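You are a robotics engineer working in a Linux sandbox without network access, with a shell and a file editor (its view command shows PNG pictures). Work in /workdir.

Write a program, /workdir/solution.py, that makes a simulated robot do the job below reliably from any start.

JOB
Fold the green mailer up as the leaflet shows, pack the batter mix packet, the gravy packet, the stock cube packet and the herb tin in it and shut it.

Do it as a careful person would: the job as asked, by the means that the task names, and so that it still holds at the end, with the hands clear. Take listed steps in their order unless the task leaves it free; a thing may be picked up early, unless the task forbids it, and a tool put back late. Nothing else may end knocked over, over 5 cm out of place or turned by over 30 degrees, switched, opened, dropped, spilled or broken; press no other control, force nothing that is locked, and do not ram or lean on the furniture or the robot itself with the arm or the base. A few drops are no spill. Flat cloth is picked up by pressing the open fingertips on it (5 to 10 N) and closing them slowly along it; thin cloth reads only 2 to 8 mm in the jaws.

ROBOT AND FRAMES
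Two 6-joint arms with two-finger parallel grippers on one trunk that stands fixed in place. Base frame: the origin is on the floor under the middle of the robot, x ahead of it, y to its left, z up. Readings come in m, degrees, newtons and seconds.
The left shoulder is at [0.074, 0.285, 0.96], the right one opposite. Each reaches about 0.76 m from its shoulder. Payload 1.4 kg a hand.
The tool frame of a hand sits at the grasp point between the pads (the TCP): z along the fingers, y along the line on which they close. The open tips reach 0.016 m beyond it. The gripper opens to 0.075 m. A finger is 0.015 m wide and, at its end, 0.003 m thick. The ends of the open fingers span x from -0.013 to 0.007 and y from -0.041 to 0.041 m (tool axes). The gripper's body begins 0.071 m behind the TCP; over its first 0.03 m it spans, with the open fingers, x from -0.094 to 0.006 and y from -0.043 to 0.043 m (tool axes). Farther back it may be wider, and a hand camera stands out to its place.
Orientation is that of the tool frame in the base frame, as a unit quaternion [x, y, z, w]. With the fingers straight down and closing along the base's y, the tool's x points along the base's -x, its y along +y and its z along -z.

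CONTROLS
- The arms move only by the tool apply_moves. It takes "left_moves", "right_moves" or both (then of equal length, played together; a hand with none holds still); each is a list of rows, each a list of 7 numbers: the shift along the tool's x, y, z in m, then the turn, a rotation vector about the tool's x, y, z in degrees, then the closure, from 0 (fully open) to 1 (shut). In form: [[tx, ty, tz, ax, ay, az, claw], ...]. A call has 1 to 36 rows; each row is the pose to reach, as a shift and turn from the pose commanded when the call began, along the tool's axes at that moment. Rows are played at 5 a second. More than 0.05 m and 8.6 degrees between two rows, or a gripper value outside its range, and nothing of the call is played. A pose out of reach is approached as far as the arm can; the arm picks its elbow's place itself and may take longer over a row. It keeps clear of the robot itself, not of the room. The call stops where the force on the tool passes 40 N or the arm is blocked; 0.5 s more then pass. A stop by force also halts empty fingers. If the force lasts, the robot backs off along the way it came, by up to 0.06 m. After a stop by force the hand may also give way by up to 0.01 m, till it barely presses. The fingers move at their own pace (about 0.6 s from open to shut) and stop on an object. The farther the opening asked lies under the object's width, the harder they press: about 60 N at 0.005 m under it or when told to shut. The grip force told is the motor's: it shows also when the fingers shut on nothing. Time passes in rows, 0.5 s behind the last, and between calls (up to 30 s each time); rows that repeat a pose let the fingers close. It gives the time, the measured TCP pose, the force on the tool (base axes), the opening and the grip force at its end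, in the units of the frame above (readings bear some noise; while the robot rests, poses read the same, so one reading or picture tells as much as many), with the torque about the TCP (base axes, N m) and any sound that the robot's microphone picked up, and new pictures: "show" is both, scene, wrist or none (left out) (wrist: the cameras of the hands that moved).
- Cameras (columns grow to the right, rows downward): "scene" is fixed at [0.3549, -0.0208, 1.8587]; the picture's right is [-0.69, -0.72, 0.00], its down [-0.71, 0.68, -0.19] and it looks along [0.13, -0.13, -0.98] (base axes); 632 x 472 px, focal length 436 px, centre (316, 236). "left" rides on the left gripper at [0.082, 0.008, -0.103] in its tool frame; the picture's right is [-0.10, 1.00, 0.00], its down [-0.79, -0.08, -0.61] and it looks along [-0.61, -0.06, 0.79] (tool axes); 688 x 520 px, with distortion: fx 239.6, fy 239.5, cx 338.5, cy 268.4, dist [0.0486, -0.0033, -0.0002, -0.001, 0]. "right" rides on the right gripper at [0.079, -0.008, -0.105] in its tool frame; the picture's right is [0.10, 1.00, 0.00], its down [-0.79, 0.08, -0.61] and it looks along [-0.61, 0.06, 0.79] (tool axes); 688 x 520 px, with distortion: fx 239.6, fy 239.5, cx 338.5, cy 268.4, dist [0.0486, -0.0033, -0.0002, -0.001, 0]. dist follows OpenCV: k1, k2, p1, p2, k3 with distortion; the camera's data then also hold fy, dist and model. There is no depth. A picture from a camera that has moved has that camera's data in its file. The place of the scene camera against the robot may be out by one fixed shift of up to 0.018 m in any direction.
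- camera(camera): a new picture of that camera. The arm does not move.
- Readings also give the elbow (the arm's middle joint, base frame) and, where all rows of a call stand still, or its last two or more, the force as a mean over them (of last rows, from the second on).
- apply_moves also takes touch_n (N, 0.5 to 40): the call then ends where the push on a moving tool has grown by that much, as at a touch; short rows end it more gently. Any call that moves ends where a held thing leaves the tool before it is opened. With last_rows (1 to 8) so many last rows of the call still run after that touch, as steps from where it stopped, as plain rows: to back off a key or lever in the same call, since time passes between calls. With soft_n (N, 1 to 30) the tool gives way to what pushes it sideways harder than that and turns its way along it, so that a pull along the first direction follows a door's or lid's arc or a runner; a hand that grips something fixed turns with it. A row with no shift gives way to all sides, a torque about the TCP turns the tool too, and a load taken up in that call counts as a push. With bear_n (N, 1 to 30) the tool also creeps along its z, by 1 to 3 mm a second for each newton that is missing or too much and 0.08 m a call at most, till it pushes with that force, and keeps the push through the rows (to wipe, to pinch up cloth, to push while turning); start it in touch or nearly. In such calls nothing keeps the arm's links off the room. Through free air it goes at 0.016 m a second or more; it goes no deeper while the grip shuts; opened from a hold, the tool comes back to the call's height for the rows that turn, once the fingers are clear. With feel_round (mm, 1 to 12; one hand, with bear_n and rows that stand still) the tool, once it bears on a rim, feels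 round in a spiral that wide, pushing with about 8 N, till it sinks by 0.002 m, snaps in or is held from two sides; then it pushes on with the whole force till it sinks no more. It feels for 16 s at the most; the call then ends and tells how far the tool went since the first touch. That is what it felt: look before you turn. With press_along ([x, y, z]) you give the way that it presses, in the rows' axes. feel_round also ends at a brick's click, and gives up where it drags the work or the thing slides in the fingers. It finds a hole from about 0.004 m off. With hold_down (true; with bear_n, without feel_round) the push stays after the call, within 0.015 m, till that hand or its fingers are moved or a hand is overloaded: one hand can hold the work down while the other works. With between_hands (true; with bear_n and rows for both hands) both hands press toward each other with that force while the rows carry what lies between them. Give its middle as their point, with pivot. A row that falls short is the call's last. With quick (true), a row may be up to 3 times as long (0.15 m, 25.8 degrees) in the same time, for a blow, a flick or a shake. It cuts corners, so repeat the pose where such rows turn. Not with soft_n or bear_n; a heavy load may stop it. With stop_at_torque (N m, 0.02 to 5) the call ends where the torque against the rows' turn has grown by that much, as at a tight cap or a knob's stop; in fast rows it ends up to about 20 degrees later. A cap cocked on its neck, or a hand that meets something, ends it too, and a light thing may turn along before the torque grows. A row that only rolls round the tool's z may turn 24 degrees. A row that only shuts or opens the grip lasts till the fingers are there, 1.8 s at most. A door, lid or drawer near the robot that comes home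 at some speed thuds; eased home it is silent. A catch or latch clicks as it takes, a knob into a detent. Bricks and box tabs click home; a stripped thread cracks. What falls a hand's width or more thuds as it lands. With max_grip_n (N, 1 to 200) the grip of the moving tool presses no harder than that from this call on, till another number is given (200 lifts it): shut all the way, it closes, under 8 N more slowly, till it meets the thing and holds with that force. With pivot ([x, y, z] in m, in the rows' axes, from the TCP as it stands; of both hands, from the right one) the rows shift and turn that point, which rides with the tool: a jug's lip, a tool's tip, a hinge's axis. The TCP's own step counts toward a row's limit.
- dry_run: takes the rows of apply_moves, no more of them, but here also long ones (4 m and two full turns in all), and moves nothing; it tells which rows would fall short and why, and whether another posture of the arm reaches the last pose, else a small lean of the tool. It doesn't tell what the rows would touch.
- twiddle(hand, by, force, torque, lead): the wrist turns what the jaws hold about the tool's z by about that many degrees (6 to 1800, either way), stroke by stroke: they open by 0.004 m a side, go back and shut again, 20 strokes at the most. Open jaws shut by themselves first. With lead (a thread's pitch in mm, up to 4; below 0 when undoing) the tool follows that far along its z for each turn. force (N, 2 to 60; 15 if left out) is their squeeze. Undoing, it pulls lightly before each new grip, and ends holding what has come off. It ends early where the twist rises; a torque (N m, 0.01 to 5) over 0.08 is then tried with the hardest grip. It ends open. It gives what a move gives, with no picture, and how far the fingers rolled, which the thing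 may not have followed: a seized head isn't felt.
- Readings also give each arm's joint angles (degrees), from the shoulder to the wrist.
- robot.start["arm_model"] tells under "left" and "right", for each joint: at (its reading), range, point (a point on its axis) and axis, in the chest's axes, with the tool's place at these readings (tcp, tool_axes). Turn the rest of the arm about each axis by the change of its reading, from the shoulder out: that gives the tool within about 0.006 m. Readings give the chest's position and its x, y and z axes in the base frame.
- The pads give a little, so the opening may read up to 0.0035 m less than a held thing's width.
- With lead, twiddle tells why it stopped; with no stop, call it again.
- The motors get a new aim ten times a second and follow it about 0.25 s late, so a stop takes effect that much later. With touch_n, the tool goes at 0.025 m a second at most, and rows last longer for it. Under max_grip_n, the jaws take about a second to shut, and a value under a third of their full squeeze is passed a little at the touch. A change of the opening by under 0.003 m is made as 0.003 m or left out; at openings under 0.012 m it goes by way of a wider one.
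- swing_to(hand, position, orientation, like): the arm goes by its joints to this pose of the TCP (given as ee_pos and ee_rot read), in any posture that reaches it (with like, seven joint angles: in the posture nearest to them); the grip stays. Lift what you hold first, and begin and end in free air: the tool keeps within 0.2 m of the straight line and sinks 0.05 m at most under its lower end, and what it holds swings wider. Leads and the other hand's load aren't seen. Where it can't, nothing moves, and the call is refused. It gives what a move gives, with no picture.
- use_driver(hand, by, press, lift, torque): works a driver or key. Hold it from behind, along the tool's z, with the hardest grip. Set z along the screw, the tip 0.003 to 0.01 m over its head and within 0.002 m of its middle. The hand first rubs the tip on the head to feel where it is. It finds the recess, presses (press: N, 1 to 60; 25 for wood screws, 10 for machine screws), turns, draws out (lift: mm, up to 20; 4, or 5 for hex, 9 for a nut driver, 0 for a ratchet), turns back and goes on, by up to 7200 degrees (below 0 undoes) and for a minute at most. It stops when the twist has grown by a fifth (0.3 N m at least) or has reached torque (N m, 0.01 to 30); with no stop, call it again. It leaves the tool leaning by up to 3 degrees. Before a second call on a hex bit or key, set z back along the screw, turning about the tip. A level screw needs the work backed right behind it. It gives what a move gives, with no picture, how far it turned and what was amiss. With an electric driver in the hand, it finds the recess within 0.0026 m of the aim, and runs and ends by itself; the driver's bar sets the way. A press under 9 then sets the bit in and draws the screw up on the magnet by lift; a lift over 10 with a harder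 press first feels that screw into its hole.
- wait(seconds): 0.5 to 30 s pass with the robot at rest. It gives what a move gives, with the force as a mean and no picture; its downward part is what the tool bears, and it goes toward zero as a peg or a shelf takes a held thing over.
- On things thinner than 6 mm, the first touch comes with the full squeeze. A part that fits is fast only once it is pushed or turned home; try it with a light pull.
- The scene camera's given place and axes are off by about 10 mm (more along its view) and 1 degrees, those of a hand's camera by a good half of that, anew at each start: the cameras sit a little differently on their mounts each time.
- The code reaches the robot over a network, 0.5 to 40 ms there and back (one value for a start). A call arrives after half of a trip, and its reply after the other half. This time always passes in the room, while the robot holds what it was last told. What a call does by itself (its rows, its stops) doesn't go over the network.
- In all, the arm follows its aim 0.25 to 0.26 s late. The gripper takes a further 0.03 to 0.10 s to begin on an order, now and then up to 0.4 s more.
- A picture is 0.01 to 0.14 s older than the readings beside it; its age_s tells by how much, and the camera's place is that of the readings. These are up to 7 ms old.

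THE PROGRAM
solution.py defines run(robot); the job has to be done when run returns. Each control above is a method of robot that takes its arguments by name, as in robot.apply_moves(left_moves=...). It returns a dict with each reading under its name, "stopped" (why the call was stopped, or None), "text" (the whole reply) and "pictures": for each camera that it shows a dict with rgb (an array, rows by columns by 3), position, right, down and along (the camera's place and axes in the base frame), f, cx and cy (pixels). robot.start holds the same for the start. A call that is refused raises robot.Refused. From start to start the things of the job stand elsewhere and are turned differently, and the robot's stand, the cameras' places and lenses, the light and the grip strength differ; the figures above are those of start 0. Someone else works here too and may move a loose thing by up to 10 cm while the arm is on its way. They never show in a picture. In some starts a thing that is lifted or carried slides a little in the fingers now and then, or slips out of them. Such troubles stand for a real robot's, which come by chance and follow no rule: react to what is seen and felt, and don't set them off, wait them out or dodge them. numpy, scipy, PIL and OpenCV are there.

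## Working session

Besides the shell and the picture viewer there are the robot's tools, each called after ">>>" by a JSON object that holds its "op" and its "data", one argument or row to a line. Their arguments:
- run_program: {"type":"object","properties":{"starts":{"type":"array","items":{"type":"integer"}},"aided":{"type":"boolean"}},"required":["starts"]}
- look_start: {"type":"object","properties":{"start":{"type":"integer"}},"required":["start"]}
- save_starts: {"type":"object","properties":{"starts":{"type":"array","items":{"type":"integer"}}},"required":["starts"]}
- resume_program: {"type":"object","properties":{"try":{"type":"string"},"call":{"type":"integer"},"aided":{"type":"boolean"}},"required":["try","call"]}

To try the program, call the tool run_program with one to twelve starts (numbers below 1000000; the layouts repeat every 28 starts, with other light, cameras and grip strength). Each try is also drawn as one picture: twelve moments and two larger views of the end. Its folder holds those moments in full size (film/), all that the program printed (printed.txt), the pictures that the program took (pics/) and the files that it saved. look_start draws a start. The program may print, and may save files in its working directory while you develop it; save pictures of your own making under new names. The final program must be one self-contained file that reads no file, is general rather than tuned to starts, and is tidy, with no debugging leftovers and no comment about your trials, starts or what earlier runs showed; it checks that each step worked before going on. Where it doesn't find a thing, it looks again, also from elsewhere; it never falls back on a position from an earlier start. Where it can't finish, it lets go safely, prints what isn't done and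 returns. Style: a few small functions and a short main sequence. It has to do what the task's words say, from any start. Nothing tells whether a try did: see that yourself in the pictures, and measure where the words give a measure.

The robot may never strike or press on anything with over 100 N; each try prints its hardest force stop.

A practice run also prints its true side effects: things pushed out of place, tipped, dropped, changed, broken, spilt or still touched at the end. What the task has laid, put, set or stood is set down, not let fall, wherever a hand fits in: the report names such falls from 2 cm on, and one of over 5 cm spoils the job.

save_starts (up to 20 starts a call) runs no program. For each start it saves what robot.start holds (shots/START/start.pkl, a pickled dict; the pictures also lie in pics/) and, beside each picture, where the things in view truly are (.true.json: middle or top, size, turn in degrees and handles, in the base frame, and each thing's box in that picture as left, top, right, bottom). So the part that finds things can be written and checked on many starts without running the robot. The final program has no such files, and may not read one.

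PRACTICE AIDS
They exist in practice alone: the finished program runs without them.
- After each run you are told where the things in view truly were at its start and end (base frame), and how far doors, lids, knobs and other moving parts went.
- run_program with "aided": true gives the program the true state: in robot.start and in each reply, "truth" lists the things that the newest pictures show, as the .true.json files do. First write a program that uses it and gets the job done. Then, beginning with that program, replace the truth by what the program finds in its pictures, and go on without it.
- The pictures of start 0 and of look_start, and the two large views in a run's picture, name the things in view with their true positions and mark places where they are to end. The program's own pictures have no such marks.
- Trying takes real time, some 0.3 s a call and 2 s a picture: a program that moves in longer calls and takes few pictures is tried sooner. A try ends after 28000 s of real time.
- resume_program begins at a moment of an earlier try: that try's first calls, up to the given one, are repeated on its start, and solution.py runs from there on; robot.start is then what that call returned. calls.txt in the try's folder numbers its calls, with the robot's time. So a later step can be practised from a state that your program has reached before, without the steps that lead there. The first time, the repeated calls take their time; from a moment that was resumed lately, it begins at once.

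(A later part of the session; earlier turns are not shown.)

```bash
cd /workdir; cat src/c_track.py
```

```text
# ---------------------------------------------------------------- pictures

Lens = namedtuple('Lens', 'eye axes')
Edges = namedtuple('Edges', 'panel points across open')


def greenness(rgb):
    """Two maps. The first is above 0.06 on the mailer's faces alone; the second dips most on its brown cut edges."""
    red, green, blue = cv2.split(cv2.GaussianBlur(rgb.astype(np.float32), (0, 0), 0.7))
    return [green - np.maximum(red, 0.88 * blue), 0.7 * (green - red)] / (green + red + 20)


def twists(points, axes):
    """The motions (shift of the base frame's origin, turn) made by a degree about each axis."""
    return np.radians(np.c_[np.cross(points, axes), axes])


def pose_twists(place, axes):
    return np.r_[np.c_[axes.T, np.zeros((3, 3))], twists(np.tile(place, (3, 1)), axes.T)]


def read_pose(reply, hand):
    return vec(*reply[hand + '_ee_pos']) * 1000, Rotation.from_quat(reply[hand + '_ee_rot']).as_matrix()


def read_joints(reply, hand):
    return joints_for(hand, *read_pose(reply, hand))


class View:
    """A picture with the readings that go with it."""

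    def __init__(self, camera, picture, reply):
        self.camera, self.rgb = camera, picture['rgb']
        self.green, self.tint = greenness(self.rgb)
        self.focal = vec(picture['f'], picture.get('fy', picture['f']))
        self.centre = vec(picture['cx'], picture['cy'])
        self.distortion = vec(*picture.get('dist', np.zeros(5)))
        axes = Rotation.from_matrix(vec(picture['right'], picture['down'], picture['along']).T).as_matrix()
        self.given = Lens(vec(*picture['position']) * 1000, axes)
        self.joints = {hand: read_joints(reply, hand) for hand in SIDE}
        self.gaps = {hand: reply[hand + '_finger_gap'] * 1000 for hand in SIDE}

    def pixels(self, lens, points):
        local = (points - lens.eye) @ lens.axes
        flat = local[..., :2] / np.maximum(local[..., 2:], 1)
        k1, k2, p1, p2, _ = self.distortion
        square = np.minimum(np.sum(flat ** 2, axis=-1, keepdims=True), 6)
        bent = flat * (1 + k1 * square + k2 * square ** 2 + 2 * np.clip(flat, -3, 3) @ [[p2], [p1]]) + square * [p2, p1]
        return bent * self.focal + self.centre

    def shows(self, lens, balls, points):
        """Which of the points lie in the picture, and not behind an arm."""
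        pixels, sight = self.pixels(lens, points), unit(points - lens.eye)
        middles, radii = balls
        along = np.clip(sight @ (middles - lens.eye).T, 0, np.linalg.norm(points - lens.eye, axis=1)[:, None])
        clear = np.linalg.norm(lens.eye + along[..., None] * sight[:, None] - middles, axis=2) > radii
        inside = (pixels > 4) & (pixels < vec(*self.green.shape[::-1]) - 4)
        return inside.all(axis=1) & clear.all(axis=1) & (sight @ lens.axes[:, 2] > 0.3)

    def green_within(self, lens, outlines):
        """For each of several sets of outlines, by how many pixels the green within them outweighs the wood."""
        evidence = cv2.resize(np.float32(self.green > 0.07) - (self.green < -0.04), None, None, 0.25, 0.25, cv2.INTER_AREA)
        scores = []
        for polygons in zip(*(np.int32(np.clip(self.pixels(lens, outline), -9999, 9999) / 4) for outline in outlines)):
            covered = np.zeros_like(evidence)
            for polygon in polygons:
                cv2.fillConvexPoly(covered, polygon, 1)
            scores.append(np.vdot(covered, evidence))
        return 16 * vec(*scores)

    def edges(self, lens, shape, balls, chosen=slice(None)):
        """The points of the rim at which green should end in this picture.

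        `across` is a step of about a pixel off the card; `open` marks those with no card behind.
        """
        panel, flat, outward, cut = (part[chosen] for part in RIM)
        rots = shape.rots[panel]
        points = np.einsum('nij,nj->ni', rots, flat) + shape.shifts[panel]
        outward, normal = np.einsum('nij,nj->ni', rots, outward), rots[:, :, 2]
        normal = normal * np.sign(np.sum(normal * (lens.eye - points), axis=1, keepdims=True))
        points = points + normal * CARD / 2
        reach = np.linalg.norm(points - lens.eye, axis=1)
        sight = (points - lens.eye) / reach[:, None]
        across = unit(np.cross(sight, np.cross(normal, outward)))
        across *= np.sign(np.sum(across * outward, axis=1, keepdims=True))
        pixel = reach / self.focal[0]
        cut_width = -CARD * np.sum(across * normal, axis=1) / pixel
        across *= pixel[:, None]
        is_open = np.isinf(shape.first_hit(lens.eye, points + across * (3 + 4 / pixel[:, None])))
        seen = self.shows(lens, balls, points) & (is_open | (cut & (cut_width > 1.2)))
        seen &= (1 - shape.first_hit(lens.eye, points)) * reach < 1
        seen &= np.isfinite(shape.first_hit(lens.eye, points - across * (2 + 1 / pixel[:, None])))
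        points = points + ~cut[:, None] * outward * CARD / 2
        return Edges(panel[seen], points[seen], across[seen], is_open[seen])

    def edge_strength(self, lens, edges, radius):
        """Steps across each edge, and how plainly green ends at each of them."""
        start = self.pixels(lens, edges.points)
        step = self.pixels(lens, edges.points + edges.across) - start
        steps = np.arange(-radius - 6, radius + 6.01, 0.5)
        line = start[:, None] + steps[:, None] * step[:, None]
        aside = step[:, None, ::-1] * [1.5, -1.5]
        lines = np.moveaxis([line - aside, line, line + aside], -1, 0)[::-1]
        green, tint = (map_coordinates(picture, lines, order=1, mode='nearest').mean(axis=0)
                       for picture in (self.green, self.tint))
        at = np.arange(12, len(steps) - 12)
        onto_room = (np.minimum(green[:, at + 2], green[:, at + 4]) < 0.07) & (green[:, at + 11] < 0.06)
        onto_cut = np.minimum(tint[:, at + 2], tint[:, at + 4]) < 0.7 * tint[:, at - 5]
        fall = np.where(edges.open[:, None], onto_room * (green[:, at - 2] - green[:, at + 2]),
                        onto_cut * (tint[:, at - 2] - tint[:, at + 2]))
        return steps[at], np.maximum(fall, 0) * (green[:, at - 5] > 0.06)


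# ---------------------------------------------------------------- fitting the model to pictures

ARM_DOUBTS = {
    'offset': vec(1.2, 3, 3, 3.5, 1.5, 1.5),            # of each joint's reading
    'sag': vec(1e-3, 0.12, 0.12, 0.5, 0.5, 0.5),        # degrees for each N m of the arm's weight
    'local': vec(0.15, 0.2, 0.2, 0.3, 0.3, 0.3),        # what holds only near the posture last seen
    'mount': vec(2.5, 2.5, 2.5, 0.5, 0.5, 0.5),         # of the hand's camera, in the tool's axes
}
LOCAL_RANGE = 60.0
GOOD_FIT = 0.55


def likely_folds(crease):
    if crease == 'lid':
        return [{'lid': lid, 'tuck': tuck} for lid in range(-10, 91, 4) for tuck in (50, 70, 90)]
    if 'outer' not in crease:
        return [{crease: angle} for angle in range(-50, 120, 4)]
    curls = [(outer, *curl) for outer in range(0, 70, 4) for curl in ((0, 0), (26, 0), (55, 3), (55, 50))] + [(90, 80, 99)]
    return [side_folded(crease.split()[0], *angles) for angles in curls]


class Tracker:
    """A Kalman filter over the mailer's place and creases and the errors of the cameras and arms."""

    def __init__(self):
        doubts = {'place': vec(30, 30, 10), 'scene': vec(14, 14, 20, 1, 1, 1)}
        doubts.update({name: vec(0.3) for name in CREASES})
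        doubts.update({f'{hand} {name}': doubt for hand in SIDE for name, doubt in ARM_DOUBTS.items()})
        ends = np.cumsum([len(doubt) for doubt in doubts.values()])
        self.part = {name: slice(end - len(doubt), end) for (name, doubt), end in zip(doubts.items(), ends)}
        self.state = np.zeros(ends[-1])
        self.cover = np.diag(np.concatenate(list(doubts.values())) ** 2)
        self.seen_at, self.locked = {hand: np.zeros(6) for hand in SIDE}, set()

    def __getitem__(self, name):
        return self.state[self.part[name]]

    def assume(self, name, value, doubt):
        part = self.part[name]
        self.state[part] = value
        self.cover[part, :] = self.cover[:, part] = 0
        self.loosen(name, doubt)

    def lock(self, angles):
        self.locked.update(angles)
        for crease, angle in angles.items():
            self.assume(crease, angle, 0.2)

    def loosen(self, name, doubt):
        part = self.part[name]
        self.cover[part, part] += np.diag(np.atleast_1d(doubt) ** 2)

    def doubt(self, name):
        return np.sqrt(np.diag(self.cover)[self.part[name]])

    def angles(self):
        return {name: self[name][0] for name in CREASES}

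    def frame(self):
        x, y, yaw = self['place']
        return vec(x, y, TABLE), yaw

    def shape(self, changes=()):
        return Shape({**self.angles(), **dict(changes)}, *self.frame())

    def nearness(self, hand, joints):
        return np.exp(-np.linalg.norm(joints - self.seen_at[hand]) / LOCAL_RANGE)

    def joint_errors(self, hand, joints):
        return (self[hand + ' offset'] + self[hand + ' sag'] * weight_torques(hand, joints)
                + self[hand + ' local'] * self.nearness(hand, joints))

    def lens(self, view):
        """The camera's true pose, and how it moves with each number of the state."""
        motions = np.zeros((len(self.state), 6))
        hand = view.camera
        if hand == 'scene':
            error = self['scene']
            lens = Lens(view.given.eye + view.given.axes @ error[:3], view.given.axes @ turn(error[3:]))
            motions[self.part['scene']] = pose_twists(*lens)
            return lens, motions
        joints, error = view.joints[hand], self[hand + ' mount']
        read, true = posture(hand, joints), posture(hand, joints + self.joint_errors(hand, joints))
        lens = Lens(true.tcp + true.rot @ (read.rot.T @ (view.given.eye - read.tcp) + error[:3]),
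                    true.rot @ turn(error[3:]) @ read.rot.T @ view.given.axes)
        by_joint = twists(true.points, true.axes)
        motions[self.part[hand + ' offset']] = motions[self.part[hand + ' local']] = by_joint
        motions[self.part[hand + ' sag']] = by_joint * weight_torques(hand, joints)[:, None]
        motions[self.part[hand + ' mount']] = pose_twists(lens.eye, true.rot)
        return lens, motions

    def balls(self, view):
        """What the arms hide from this camera."""
        middles, radii = [], []
        for hand, joints in view.joints.items():
            balls = arm_balls(hand, joints + self.joint_errors(hand, joints), view.gaps[hand])
            keep = slice(-3 if hand == view.camera else None)
            middles.append(balls[0][keep])
            radii.append(balls[1][keep] + (1 if hand == view.camera else 6))
        return np.concatenate(middles), np.concatenate(radii)

    def take_in(self, view):
        """Forget as much of an arm's local error as it has moved since its last picture."""
        hand = view.camera
        if hand in SIDE:
            kept = 0.9 * self.nearness(hand, view.joints[hand])
            part = self.part[hand + ' local']
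            self.state[part] *= kept
            self.cover[part, :] *= kept
            self.cover[:, part] *= kept
            self.loosen(hand + ' local', ARM_DOUBTS['local'] * np.sqrt(1 - kept ** 2))
            self.seen_at[hand] = view.joints[hand]

    def measure(self, view, shape, widest):
        """For each edge that was found: how far off it is, how that changes with the state, and its noise."""
        lens, camera_motions = self.lens(view)
        edges = view.edges(lens, shape, self.balls(view))
        pixel = np.linalg.norm(edges.across, axis=1)
        pull = edges.across / pixel[:, None] ** 2
        wrench = np.c_[pull, np.cross(edges.points, pull)]
        slopes = -wrench @ camera_motions.T
        slopes[:, self.part['place']] = wrench @ pose_twists(self.frame()[0], np.eye(3))[[0, 1, 5]].T
        creases = slice(self.part[CREASES[0]].start, self.part[CREASES[-1]].stop)
        slopes[:, creases] = wrench @ twists(*map(np.array, zip(*shape.hinges))).T * MOVED_BY[edges.panel]
        noise = np.hypot(0.4, 0.7 / pixel)
        radius = np.minimum(3 * np.sqrt(np.sum(slopes @ self.cover * slopes, axis=1)), widest) + 2.5 * noise
        steps, strength = view.edge_strength(lens, edges, int(radius.max(initial=1)) + 2)
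        nearby = np.clip(1 - (steps / radius[:, None]) ** 2, 0, 1)
        best = np.argmax((np.minimum(strength, 0.06) + 0.1 * strength) * nearby, axis=1)
        peak = strength ** 2 * (abs(steps - steps[best, None]) <= 2)
        found = (strength * (nearby > 0)).max(axis=1, initial=0) > 0.035
        off = peak @ steps / (peak.sum(axis=1) + 1e-12)
        return off[found], slopes[found], noise[found], len(found)

    def refine(self, views):
        """Fit the state to the views. Gives how many edges then agree, and how many should."""
        prior, information = self.state.copy(), np.linalg.inv(self.cover)
        for widest in (45, 45, 32, 22, 14, 9, 5, 3, 1.5, 1):
            shape = self.shape()
            *parts, expected = zip(*(self.measure(view, shape, widest) for view in views))
            off, slopes, noise = map(np.concatenate, parts)
            change = np.zeros(len(prior))
            for spread in (widest, widest / 3, widest / 6):
                rest = off - slopes @ change
                scale = np.hypot(noise, spread / 2)
                weights = 1 / (8 * scale ** 2 * (1 + (rest / (1.5 * scale)) ** 2))
                total = information + slopes.T * weights @ slopes
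                change = np.linalg.solve(total, slopes.T * weights @ off + information @ (prior - self.state))
            self.state = self.state + change
        self.cover = np.linalg.inv(total)
        return int(np.sum(abs(off - slopes @ change) < 2 * noise + 0.5)), sum(expected)

    def agreement(self, views, crease, folds):
        """Score each way to fold what hangs on a crease: by the green it covers, and by edges that only it explains."""
        chosen = MOVED_BY[RIM.panel, CREASES.index(crease)]
        shapes = [*map(self.shape, folds)]
        scores, outlines = np.zeros(len(folds)), [*map(np.array, zip(*(shape.outlines() for shape in shapes)))]
        for view in views:
            lens, balls = self.lens(view)[0], self.balls(view)
            pixel = np.linalg.norm(self.frame()[0] - lens.eye) / view.focal[0]
            scores += view.green_within(lens, outlines) * (pixel / 20) ** 2
            others = np.concatenate([view.edges(lens, shape, balls, ~chosen).points for shape in shapes[::len(shapes) // 3]])
            for k, shape in enumerate(shapes):
                edges = view.edges(lens, shape, balls, chosen)
                steps, strength = view.edge_strength(lens, edges, 7)
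                slack = 1.2 + 2.5 / np.linalg.norm(edges.across, axis=1, keepdims=True)
                hits = np.minimum(strength / 0.05, 1) * np.clip(1.5 - abs(steps) / slack, 0, 1)
                its_own = np.all(cdist(view.pixels(lens, edges.points), view.pixels(lens, others)) > 1.5 * slack, axis=1)
                scores[k] += np.sum(hits.max(axis=1, initial=0)[its_own] - 0.4)
        return scores

    def locate(self, views, reach, turned_by):
        """Try the mailer all round its last place, and take the pose that covers the most green and the least wood."""
        def best_near(origin, yaw, reach, count):
            steps = np.linspace(-reach, reach, count)
            spots = origin + vec(*((x, y, 0) for x in steps for y in steps))
            scores = sum(view.green_within(self.lens(view)[0], [spots[:, None] + outline @ rz(-yaw) for outline in outlines])
                         / np.sqrt(np.sum(view.green > 0.07) + 16) for view in views)
            return scores.max(), yaw, tuple(spots[np.argmax(scores)])

        outlines, (origin, yaw) = Shape(self.angles()).outlines(), self.frame()
        rough = sorted(best_near(origin, yaw + turned, reach, 15) for turned in range(-turned_by, turned_by + 1, 12))
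        _, yaw, spot = max(best_near(spot, yaw + turned, reach / 8, 9) for _, yaw, spot in rough[-6:] for turned in range(-6, 7, 3))
        self.assume('place', [*spot[:2], yaw], vec(20, 20, 5))

    def settle(self, views, unsure):
        """Refine, and do so again where another angle of an unsure crease suits the pictures better."""
        state, cover = self.state.copy(), self.cover.copy()
        agreeing, expected = self.refine(views)
        for crease in unsure:
            folds = [{}, *likely_folds(crease)]
            scores = self.agreement(views, crease, folds)
            best = folds[np.argmax(scores)]
            if scores.max() > scores[0] + 3 and any(abs(angle - self[name]) > 5 for name, angle in best.items()):
                for name, angle in best.items():
                    state[self.part[name]] = angle
                self.state, self.cover = state.copy(), cover.copy()
                agreeing, expected = self.refine(views)
        return (agreeing + 10) / (expected + 10)

    def update(self, views, unsure, touched):
        """Take in new pictures. Tells whether the model fits them."""
        self.loosen('place', vec(12, 12, 5) if touched else vec(0.5, 0.5, 0.2))
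        for crease in set(CREASES) - self.locked:
            self.loosen(crease, 8 if crease in unsure else 3 if touched and abs(self[crease][0]) > 5 else 0.5)
        for view in views:
            self.take_in(view)
        before = self.state.copy(), self.cover.copy()
        fits = [(self.settle(views, unsure), self.state, self.cover)]
        if fits[0][0] < GOOD_FIT:
            self.state, self.cover = (part.copy() for part in before)
            if views[0].camera != 'scene':
                return False
            self.locate(views, 170, 60)
            fits.append((self.settle(views, unsure), self.state, self.cover))
        share, self.state, self.cover = max((GOOD_FIT / 2, *before), *fits, key=lambda fit: fit[0])
        return share > GOOD_FIT / 2
```

```bash
cd /workdir; cat src/d_rig.py; cat dev/wrap.py; cat dev/brief.sh; cat dev/seg.sh
```

```text
# ---------------------------------------------------------------- moving the arms

Aim = namedtuple('Aim', 'place rot gap force', defaults=[None] * 4)
NO_FORCE = vec(0, 0, 0)
WATCHING = {'left': Aim(vec(-170, -10, 170), lean(150, 10, 35), 0),
            'right': Aim(vec(200, -40, 150), lean(160, 170, 30), 0)}


def between(a, b, share):
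    return Aim(a.place + share * (b.place - a.place), blend(a.rot, b.rot, share),
               a.gap + share * (b.gap - a.gap), a.force + share * (b.force - a.force))


def shifted(aim, shift):
    return aim._replace(place=aim.place + shift)


def rows_needed(a, b, step, turn_step, force_step):
    return int(1 + 0.999 * max(np.linalg.norm(b.place - a.place) / step,
                               np.linalg.norm(turn_between(a.rot, b.rot)) / turn_step,
                               np.linalg.norm(b.force - a.force) / force_step))


def in_rows(starts, paths, *limits):
    """Cut the arms' paths into equally many rows. What an aim leaves out stays as it was."""
    rows = [starts]
    for k in range(max(map(len, paths.values()))):
        last = rows[-1]
        aims = {arm: Aim(*(old if new is None else np.array(new, float)
                           for old, new in zip(last[arm], path[min(k, len(path) - 1)])))
                for arm, path in paths.items()}
        count = max(rows_needed(last[arm], aims[arm], *limits) for arm in aims)
        rows += [{arm: between(last[arm], aims[arm], (n + 1) / count) for arm in aims} for n in range(count)]
    return rows[1:]


class Arm:
    """Leads a point of the tool through aims in the mailer's frame. An aim's force is what the point should exert."""

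    def __init__(self, rig, hand):
        self.rig, self.hand, self.side, self.post = rig, hand, SIDE[hand], WATCHING[hand]
        self.point, self.gap, self.adrift = FINGERTIP, min(self.opening(), FULL_GAP), False
        self.start_afresh()

    def start_afresh(self):
        self.joints = self.reading()
        self.told = Aim(*read_pose(self.rig.reply, self.hand), self.gap, NO_FORCE)
        self.force, self.trend, self.trim, self.anchor = NO_FORCE, np.zeros(6), np.zeros(6), None

    @property
    def other(self):
        return self.rig.arms[OTHER[self.hand]]

    def mirrored(self, x, y, z):
        """A place on this arm's side of the mailer."""
        return vec(self.side * x, y, z)

    def reading(self):
        return read_joints(self.rig.reply, self.hand)

    def opening(self):
        return self.rig.reply[self.hand + '_finger_gap'] * 1000

    def is_pressing(self):
        return self.force.any()

    def is_carrying(self):
        return self.gap == 0 and self.opening() > 10

    def errors(self, joints):
        return self.rig.tracker.joint_errors(self.hand, joints)

    def aim_at(self, joints):
        pose, axes = posture(self.hand, joints + self.errors(joints)), self.rig.axes()
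        return Aim(self.rig.from_base(pose.tcp + pose.rot @ self.point), axes.T @ pose.rot, self.gap, self.force @ axes)

    def aim(self):
        return self.aim_at(self.joints)

    def felt_place(self):
        return self.aim_at(self.reading()).place

    def from_shoulder(self, place):
        """How far off a place is, and in which direction."""
        away = place - self.rig.from_base(vec(60, -300 * self.side, 0))
        return np.hypot(*away[:2]), atan(away[1], away[0])

    def plain_joints(self, aim):
        return joints_for(self.hand, self.rig.to_base(aim.place - aim.rot @ self.point), self.rig.axes() @ aim.rot)

    def joints_at(self, aim):
        return nearest_joints(self.hand, self.rig.to_base(aim.place), self.rig.axes() @ aim.rot, self.point, self.errors)

    def lead_with(self, across=0.0):
        """Lead the middle between the fingertips from now on, or a point that far toward one of them."""
        self.point = FINGERTIP + vec(0, across, 0)

    def levers(self):
        pose = posture(self.hand, self.joints)
        return np.cross(pose.axes, pose.tcp + pose.rot @ self.point - pose.points)

    def order(self, aim):
        """The pose to ask for, so that the soft, sticky joints bring the point to the aim."""
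        joints = self.joints_at(aim)
        self.trend = np.clip(self.trend + np.clip((joints - self.joints) / 0.3, -1, 1), -1, 1)
        self.joints, self.gap, self.force = joints, aim.gap, self.rig.axes() @ aim.force
        return self.exerting(self.force)

    def exerting(self, force):
        friction = vec(0.35, 0.5 + 0.09 * abs(weight_torques(self.hand, self.joints)[1]), 0.6, 0.7, 0.65, 0.6)
        asked = self.joints + friction * self.trend + self.levers() @ force / JOINT_STIFFNESS + self.trim
        return Aim(*posture(self.hand, np.clip(asked, JOINT_LOW, JOINT_HIGH))[:2], self.gap, NO_FORCE)

    def hold_fast(self):
        """Keep the mailer here, against the other hand's pushes, till this hand is moved."""
        self.anchor = read_pose(self.rig.reply, self.hand)[0]

    def resist_drift(self):
        drift = (read_pose(self.rig.reply, self.hand)[0] - self.anchor) * LEVEL
        self.force = np.clip(self.force - 0.2 * (drift - np.clip(drift, -1, 1)), vec(-8, -8, -30), 8)

    def catch_up(self, most):
        """Ask for more where a joint trails, up to what makes a force of `most`."""
        limit = most * np.linalg.norm(self.levers(), axis=1) / JOINT_STIFFNESS + 0.7
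        self.trim = np.clip(self.trim + 0.7 * (self.joints - self.reading()), -limit, limit)

    def row(self, order):
        shift = (order.place - self.told.place) @ self.told.rot / 1000
        return np.r_[shift, turn_between(self.told.rot, order.rot), np.clip(1 - order.gap / FULL_GAP, 0, 1)].tolist()

    def move(self, *aims, **options):
        self.rig.move({self: aims}, **options)

    def grip(self, gap, force=None, rows=6):
        """Move the fingers alone."""
        self.gap = gap
        self.rig.play([{self: self.told._replace(gap=gap)}] * rows, force)

    def stay(self):
        """Tell the arm to stay where it is, so that it is known again what it was last told."""
        read = [self.rig.reply[self.hand + name] for name in ('_ee_pos', '_ee_rot', '_joint angles')]
        try:
            self.rig.robot.swing_to(hand=self.hand, position=read[0], orientation=read[1], like=read[2])
            self.adrift = False
        except self.rig.robot.Refused:
            self.adrift = True

    def crowding(self, aims, with_others=True):
        """A measure of how near the arm comes to its limits, the table and the trunk, the mailer and the other arm."""
        shape, total = self.rig.tracker.shape(), 0
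        others, other_radii = arm_balls(self.other.hand, self.other.joints, self.other.gap)
        for aim in aims:
            joints = self.plain_joints(aim)
            middles, radii = arm_balls(self.hand, joints, FULL_GAP if self.is_carrying() else aim.gap)
            distances = [middles[:, 2] - TABLE - 25, box_distance(middles, *TRUNK)]
            if with_others:
                distances += [shape.distance(middles), np.min(cdist(middles, others) - other_radii, axis=1)]
            room = np.min(distances - radii, axis=1)
            total += np.sum(np.maximum(25 - room, 0) ** 2) + 2 * np.clip(5 - joint_room(joints), 0, 14) ** 2
        return total

    def route(self, places, goal):
        """Aims through the places, the tool turning on the way as its joints would."""
        way = np.cumsum([0, *np.linalg.norm(np.diff(places, axis=0), axis=1) + 1])
        change = self.joints_at(goal) - self.joints
        shares = np.union1d(np.linspace(0, 1, int(2 + max(way[-1] / 35, abs(change).max() / 12))), way / way[-1])
        return [Aim(vec(*(np.interp(share * way[-1], way, column) for column in np.transpose(places))),
                    self.aim_at(self.joints + share * change).rot, goal.gap if share > 0.3 else self.gap, NO_FORCE)
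                for share in shares[1:]]

    def travel(self, goal):
        """Go through free air by the roomiest of a few ways."""
        start, end = self.aim().place, goal.place
        aside = self.mirrored(max(230, *self.side * vec(start[0], end[0])), -30, max(140, (start[2] + end[2]) / 2))
        wide = [vec(aside[0] + 70 * self.side, y, z + 40) for _, y, z in (start, end)]
        ways = [[], [aside], [start + 60 * UP, aside], [aside, end + 60 * UP], wide]
        for height in max(start[2], end[2]) + vec(0, 40, 90):
            ways.append([vec(*start[:2], height), vec(*end[:2], height)])
        routes = [self.route([start, *way, end], goal) for way in ways]
        touched = self.rig.touched
        self.move(*min(routes, key=lambda aims: self.crowding(aims) + 10 * len(aims)), step=40, turn_step=7.5, hold=2)
        self.rig.touched = touched

    def approach(self, goal):
        """Go near the work, and take a closer look from there."""
        self.travel(goal)
        self.rig.glance(self.hand)

    def withdraw(self, gap=None, shift=75 * UP):
        """Ease off, let go, and draw back."""
        self.move(Aim(force=NO_FORCE), force_step=6, hold=2)
        if gap:
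            self.grip(gap, rows=3)
        self.move(shifted(self.aim(), shift), hold=0)

    def stand_back(self, rise=0):
        self.lead_with()
        self.travel(shifted(self.post, rise * UP))
        if self.adrift:
            self.stay()
            self.start_afresh()


class Rig:
    """The robot, and what it knows of the mailer."""

    def __init__(self, robot):
        self.robot, self.reply = robot, robot.start
        self.tracker, self.touched, self.unsure = Tracker(), False, []
        self.spot, self.listening_to, self.clicks, self.set_in = None, None, Counter(), {}
        self.arms = {hand: Arm(self, hand) for hand in SIDE}
        self.left, self.right = self.arms.values()

    def axes(self):
        return rz(self.tracker.frame()[1])

    def to_base(self, place):
        return self.tracker.frame()[0] + place @ self.axes().T

    def from_base(self, place):
        return (place - self.tracker.frame()[0]) @ self.axes()

    def local(self, aim):
        """An aim in the base frame, with its height taken from the table, as one in the mailer's frame."""
        return aim._replace(place=self.from_base(aim.place + TABLE * UP), rot=self.axes().T @ aim.rot)

    def angle(self, crease):
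        return self.tracker[crease][0]

    def shape(self, changes=()):
        """The mailer in its own frame, with some of its creases at other angles."""
        return Shape({**self.tracker.angles(), **dict(changes)})

    def view(self, camera):
        return View(camera, self.robot.camera(camera=camera)['pictures'][camera], self.reply)

    def lens(self, view):
        eye, axes = self.tracker.lens(view)[0]
        return Lens(self.from_base(eye), self.axes().T @ axes)

    def expect(self, crease, angle):
        """Take a crease to be at this angle, till the next full look has tried the others too."""
        self.tracker.assume(crease, angle, 8)
        self.unsure.append(crease)

    def glance(self, hand):
        view = self.view(hand)
        if not self.tracker.update([view], [], self.touched):
            self.touched = True
            self.look()
        self.touched = False
        return view

    def look(self):
        """Fit the model to new pictures from the scene camera and from each hand that isn't pressing."""
        views = [self.view('scene')] + [self.view(hand) for hand, arm in self.arms.items() if not arm.is_pressing()]
        if not self.tracker.update(views, self.unsure, self.touched):
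            raise Stopped("the pictures don't show the mailer as expected")
        self.touched, self.unsure = False, []
        return views

    def wait(self, seconds):
        self.note(self.robot.wait(seconds=seconds))

    def note(self, reply):
        self.reply = reply
        self.clicks[self.listening_to] += reply.get('heard', '').count('click')

    def send(self, orders, grip):
        """Send rows of orders. Gives those that were left undone, and why."""
        paths = {arm: [row[arm] for row in orders] for arm in orders[0]}
        orders = in_rows({arm: arm.told for arm in paths}, paths, 48, 8.4, 1)
        while orders:
            moves = {arm.hand + '_moves': [arm.row(row[arm]) for row in orders[:36]] for arm in paths}
            self.note(self.robot.apply_moves(**moves, **{'max_grip_n': grip} if grip else {}))
            trouble = self.reply['stopped'] or ''.join(re.findall('out of reach.*', self.reply['text']))
            if trouble:
                rows = [*map(int, re.findall(r'row (\d+)', trouble)), len(orders)]
                return orders[min(rows) - 1:], trouble
            for arm in paths:
                arm.told = orders[:36][-1][arm]
            orders = orders[36:]
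        return [], None

    def play(self, orders, grip=None):
        """Play rows of orders, going on after a passing hitch: card that gives in the jaws reads as a lost grip."""
        for _ in range(4):
            wanted = {arm: arm.told for arm in self.arms.values()}
            orders, trouble = self.send(orders, grip)
            if not trouble:
                return
            if self.reply['stopped']:
                orders = [{**wanted, **row} for row in orders]
                self.left.adrift = self.right.adrift = True
            else:
                for arm in orders[0]:
                    arm.stay()
            for arm, order in orders[0].items():
                arm.told = Aim(*read_pose(self.reply, arm.hand), order.gap, NO_FORCE)
            if 'left the tool' not in trouble and 'out of reach' not in trouble:
                break
        for arm in orders[0]:
            arm.start_afresh()
        raise Stopped(trouble)

    def move(self, paths, step=25, turn_step=5, force_step=2, hold=1, track=0, most=4, keep=False, grip=None):
        """Lead the arms along their paths. With `track`, make up for their lag after every so many rows."""
        rows = in_rows({arm: arm.aim() for arm in paths}, paths, step, turn_step, force_step)
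        rows += rows[-1:] * hold
        self.touched = True
        for arm in paths:
            arm.trim, arm.anchor = arm.trim * bool(track or keep), None
        holders = [arm for arm in self.arms.values() if arm.anchor is not None and not grip]
        for first in range(0, len(rows), track or len(rows)):
            self.play([{**{arm: arm.order(aim) for arm, aim in row.items()},
                        **{arm: arm.exerting(arm.force - arm.other.force * LEVEL) for arm in holders}}
                       for row in rows[first:][:track or None]], grip)
            for arm in paths if track else ():
                arm.catch_up(most)
            for arm in holders:
                arm.resist_drift()
"""appended to the core for development runs: logging, saved views, checkpoints"""
import sys,os,pickle,traceback,time
sys.path.insert(0,'/workdir/dev')
from col import gap as _armgap
_TRUE={'front':'front wall','back':'back wall','lid':'lid','tuck':'tuck flap'}; _AB={'front':'F','back':'B','lid':'Lid','tuck':'Tk'}
for _h in SIDE:
    for _n,_a,_t in(('front ear','Fe','front ear'),('back ear','Be','back ear'),('wing','W','lid wing'),('outer','O','outer wall'),('top','T','wall top'),('inner','I','inner wall')):
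        _TRUE[f'{_h} {_n}']=f'{_h} {_t}'; _AB[f'{_h} {_n}']=_h[0].upper()+_a
class _D: n=0; truth={}; shown={}; now={}; m=None; dep=0; t0=time.time(); where={}
def _log(*a):
    with open('log.txt','a') as f: print(*a,file=f)
def _f(v): return ' '.join(str(int(round(x))) for x in v)
def _tag():
    fr=sys._getframe(2); names=[]
    while fr:
        n=fr.f_code.co_name
        if not n.startswith(('_','<')) and n not in('move','until','run','grip'): names.append(n)
        if n=='run': break
        fr=fr.f_back
    return '<'.join(names[:2] if names and names[0] in('withdraw','press_on','travel','approach') else names[:1])
class _Robot:
    def __init__(s,r): s.r=r; s.start=r.start; s.Refused=r.Refused; s.see(r.start)
    def see(s,r):
        _D.now={t['name'].replace('green mailer ',''):t for t in r.get('truth',[])}; _D.truth.update(_D.now)
    def __getattr__(s,k):
        def call(**kw):
            r=getattr(s.r,k)(**kw); _D.n+=1; s.see(r)
            for a,b in r.items():
                if 'out of reach' in a or 'leant' in a or a=='heard' or (a=='stopped' and b): _log(f'   !#{_D.n}',a[:40],str(b)[:110])
            if r.get('stopped') and 'blocked' in r['stopped']: open('blocked.txt','a').write(r['text']+'\n')
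            if 'left_ee_pos' in r:
                g=_armgap(read_joints(r,'left'),read_joints(r,'right'),1-r['left_finger_gap']/.075,1-r['right_finger_gap']/.075)
                if g<.008: _log(f'   !#{_D.n} GAP',round(g*1000))
            return r
        return call
def _changes():
    t=''; m=_D.now.get('green mailer')
    if m:
        v=vec(m['centre'][0]*1000,m['centre'][1]*1000,m['yaw'])
        if _D.m is None: _D.m=v
        d=v-_D.m
        if abs(d).max()>1.9 or m['tilt']>2: t+=f" M+({_f(rz(-v[2])@vec(d[0],d[1],0)+d[2]*UP)} t{m['tilt']})"; _D.m=v
    for k,n in _TRUE.items():
        if n in _D.now and abs(_D.now[n]['now']-_D.shown.get(k,0))>1.9: _D.shown[k]=_D.now[n]['now']; t+=f" {_AB[k]}={_D.shown[k]:.0f}"
    for n,x in _D.now.items():
        if 'packet' in n or 'tin' in n or 'tray' in n:
            v=vec(*(1000*vec(*x['centre'])-TABLE*UP),x.get('yaw',0),x.get('tilt',0))
            if abs(v-_D.where.setdefault(n,v)).max()>3: _D.where[n]=v; t+=f' {n[:5]}({_f(v)})'
    return t
def _state(arm):
    a,b=arm.aim(),arm.aim_at(arm.reading())
    return f"{arm.hand[0]}({_f(b.place)}) e({_f(b.place-a.place)}) F({_f(vec(*arm.rig.reply[arm.hand+'_contact_force'])@arm.rig.axes())}) g{arm.opening():.0f}"
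_move,_grip,_update,_until,_near,_play=Rig.move,Arm.grip,Tracker.update,repeat,nearest_joints,Rig.play
def _m(s,paths,**k):
    _D.miss=0; _D.tag=_tag()
    try: _move(s,paths,**k)
    finally:
        c=_changes()
        if c or _D.miss or not _D.tag.startswith(('travel','withdraw')) or any(np.linalg.norm(a.felt_place()-a.aim().place)>14 for a in paths):
            _log(f'#{_D.n} {_D.tag}',' '.join(_state(a) for a in paths)+c,f'IK!{_D.miss:.0f}' if _D.miss else '')
def _p(s,orders,grip=None):
    _play(s,orders,grip)
    if any(v in getattr(_D,'tag','') for v in VERBOSE): _log(f'     #{_D.n}',' '.join(_state(a) for a in s.arms.values() if a in orders[0] or a.is_pressing())+_changes())
def _g(s,*a,**k):
    _D.tag=''; _grip(s,*a,**k)
    if not _tag().startswith('withdraw'): _log(f'#{_D.n} grip',_state(s)+_changes())
def _nj(hand,place,rot,point,errors):
    q=_near(hand,place,rot,point,errors); e=np.linalg.norm(turn_between(posture(hand,q+errors(q)).rot,rot))
    if e>1: _D.miss=max(getattr(_D,'miss',0),e)
    return q
def _u(T,views,unsure,touched):
    os.makedirs('v',exist_ok=True); t0=time.process_time()
    pack=lambda v:{**{k:(tuple(x) if k=='given' else x) for k,x in v.__dict__.items() if k not in('green','tint','rgb')},'rgb':cv2.imencode('.png',v.rgb)[1]}
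    pickle.dump(([pack(v) for v in views],{k:x for k,x in T.__dict__.items()},list(unsure),touched,_D.truth),open(f'v/{_D.n}.pkl','wb'))
    res=[]; st=Tracker.settle
    def spy(*a): res.append(st(*a)); return res[-1]
    tip=lambda v:(lambda P:rz(-T.frame()[1])@(P.tcp+P.rot@FINGERTIP-T.frame()[0]))(posture(v.camera,v.joints[v.camera]+T.joint_errors(v.camera,v.joints[v.camera])))
    a=tip(views[-1]) if views[-1].camera!='scene' else 0
    Tracker.settle=spy
    try: ok=_update(T,views,unsure,touched)
    finally: Tracker.settle=st
    t=f"#{_D.n} LOOK {''.join(v.camera[0] for v in views)} {' '.join(f'{x:.2f}' for x in res)}"
    if len(views)==1 and views[0].camera!='scene': t+=f' d({_f(tip(views[0])-a)})'
    else: t+=f" at({_f(T['place'])})"
    m=_D.truth.get('green mailer')
    if m: t+=f" err({_f(T['place']-vec(m['centre'][0]*1000,m['centre'][1]*1000,m['yaw']))})"
    for k,n in _TRUE.items():
        tr=_D.truth.get(n,{}).get('now')
        if k in unsure or (tr is not None and abs(T[k][0]-tr)>7 and len(views)>1 and _AB[k][1:] not in('T','I')): t+=f" {_AB[k]}~{T[k][0]:.0f}"+(f"/{tr:.0f}" if tr is not None else '')
    _log(t+_changes()); return ok
def _save(rig,name):
    os.makedirs('st',exist_ok=True)
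    arms={h:{k:(tuple(x) if k in('told','post') else x) for k,x in a.__dict__.items() if k!='rig'} for h,a in rig.arms.items()}
    own={k:x for k,x in rig.__dict__.items() if k not in('robot','arms','left','right','tracker')}; own['set_in']={tuple(k):x for k,x in rig.set_in.items()}; own['reply']={k:x for k,x in rig.reply.items() if k!='pictures'}
    pickle.dump((own,arms,rig.tracker.__dict__,_D.step,_D.n,_D.truth),open(f'st/{_D.n}.pkl','wb'))
    _log(f'== #{_D.n} {name} t={rig.reply["clock"]:.0f} real={time.time()-_D.t0:.0f}')
class _Halt(BaseException): pass
def repeat(rig,done,action,*args,**k):
    def _act(*a):
        name=' '.join([action.__name__]+[x if isinstance(x,str) else x.hand if isinstance(x,Arm) else x.name[:5] for x in args if isinstance(x,(str,Arm,Item))]+[str(a[-1])])
        _save(rig,name)
        if STOP and re.search(STOP,name): raise _Halt
        action(*a)
    _act.__name__=action.__name__; return _until(rig,done,_act,*args,**k)
Rig.move,Arm.grip,Tracker.update,nearest_joints,Rig.play=_m,_g,_u,_nj,_p
def _load(rig,path):
    own,arms,T,first,_D.n,_D.truth=pickle.load(open(path,'rb')); rig.__dict__.update(own); rig.tracker.__dict__.update(T)
    for h,a in arms.items(): rig.arms[h].__dict__.update(a); rig.arms[h].told=Aim(*a['told']); rig.arms[h].post=Aim(*rig.arms[h].post)
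    _D.shown={k:_D.truth[n]['now'] for k,n in _TRUE.items() if n in _D.truth}; return first
def run(robot):
    rig=Rig(_Robot(robot)); first=_load(rig,RESUME) if RESUME else 0
    try:
        for _D.step in range(first,len(STEPS)):
            if _D.step in SKIP: continue
            if _D.step>first: _save(rig,'STEP '+STEPS[_D.step][0])
            STEPS[_D.step][1](rig)
        _save(rig,'END')
    except _Halt: pass
    except Exception as e: _log('EXC',repr(e),[(x.name,x.lineno) for x in traceback.extract_tb(e.__traceback__) if not x.name.startswith(('_','until'))][-4:])
    print(open('log.txt').read().strip().split('\n')[-1][:200])
_find,_fit,_packed=find,fit_top,is_packed
def is_packed(rig,item):
    r=_packed(rig,item); x,m=_D.truth.get(item.name),_D.truth.get('green mailer'); t=f'PACK #{_D.n} {item.name[:5]} {r}'
    if x and m: t+=f" true({_f(rz(-m['yaw'])@(vec(*x['centre'])-m['centre'])*1000)} y{(x['yaw']-m['yaw']+90)%180-90:.0f} t{x['tilt']})"
    if item in rig.set_in: _log(t)
    return r
def fit_top(*a): r=_fit(*a); _D.sc.append(r[0]); return r
def find(rig,view,item,plane,reach):
    _D.sc=[]; top=_find(rig,view,item,plane,reach)
    t=f'#{_D.n} FIND {view.camera[0]} {item.name[:5]} '+'/'.join(f'{x:.2f}' for x in _D.sc); x=_D.truth.get(item.name)
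    if top:
        yaw=atan(top.rot[1,0],top.rot[0,0]); t+=f' at({_f(top.place)} {yaw:.0f})'
        if x: t+=f" err({_f(rig.to_base(top.place)[:2]-1000*vec(*x['centre'][:2]))} {(yaw+rig.tracker.frame()[1]-x['yaw']+90)%180-90:.0f})"
    os.makedirs('f',exist_ok=True); cv2.imwrite(f'f/{_D.n}_{item.name[:4]}.png',view.rgb[...,::-1])
    pickle.dump(({k:(tuple(x) if k=='given' else x) for k,x in view.__dict__.items() if k not in('green','tint','rgb')},tuple(rig.lens(view)),tuple(plane),reach),open(f'f/{_D.n}_{item.name[:4]}.pkl','wb'))
    _log(t); return top
RESUME=STOP=None; VERBOSE=(); SKIP=()
def mark(*names):
    "checkpoints before these functions"
    for n in names:
        def _w(*a,_f0=globals()[n],_n=n):
            _save(a[0] if isinstance(a[0],Rig) else a[0].rig,'before '+_n)
            if STOP and re.search(STOP,'before '+_n): raise _Halt
            return _f0(*a)
        globals()[n]=_w
def snap(rig,name,cams=('scene','left','right')):
    "pictures for the developer alone"
    t={}
    for c in cams:
        im=rig.robot.camera(camera=c)['pictures'][c]['rgb']; t.update(_D.now); cv2.imwrite(f'snap_{name}_{c}.png',(im if c=='scene' else im[::-1,::-1])[...,::-1])
    _log('SNAP',name,' '.join(f"{_AB[k]}={t[n]['now']}" for k,n in _TRUE.items() if n in t))
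def peek(rig,*names):
    "true angles for the developer alone"
    t={}
    for c in('scene','left','right'):
        if all(_TRUE[k] in t for k in names): break
        rig.robot.camera(camera=c); t.update(_D.now)
    _log('      PEEK',' '.join(f"{_AB[k]}={t[_TRUE[k]]['now']}" for k in names if _TRUE[k] in t))
# usage: brief.sh RUN -> one line of checkpoints for each start, and the warnings
for d in /workdir/runs/$1_start*; do echo "--- $(basename $d)"; grep -E "^==|^EXC|   !#" $d/log.txt | grep -v STEP | sed -E 's/ t=[0-9]+ real=[0-9]+//; s/^== //; s/ 0$//; s/^ +//; s/out of reach, approached as fa?r?/OOR/; s/ right/ R/; s/ left/ L/' | cut -c1-${2:-70} | tr '\n' '|'; echo; done
# usage: seg.sh RUN_startS FROM TO [exclude regex]
awk -v a=$2 -v b=$3 '{if(match($0,/#[0-9]+/)){n=substr($0,RSTART+1,RLENGTH-1)+0}} n>=a&&n<=b' /workdir/runs/$1/log.txt | grep -vE "${4:-^$}" | sed -E 's/ real=[0-9]+//; s/ err\([^)]*\)//; s/ \(the readings.*//; s/; the commanded.*//' | if [ -z "$ITEMS" ]; then sed -E 's/ (batte|gravy|stock|herb )\([^)]*\)//g'; else cat; fi | cut -c1-170
```

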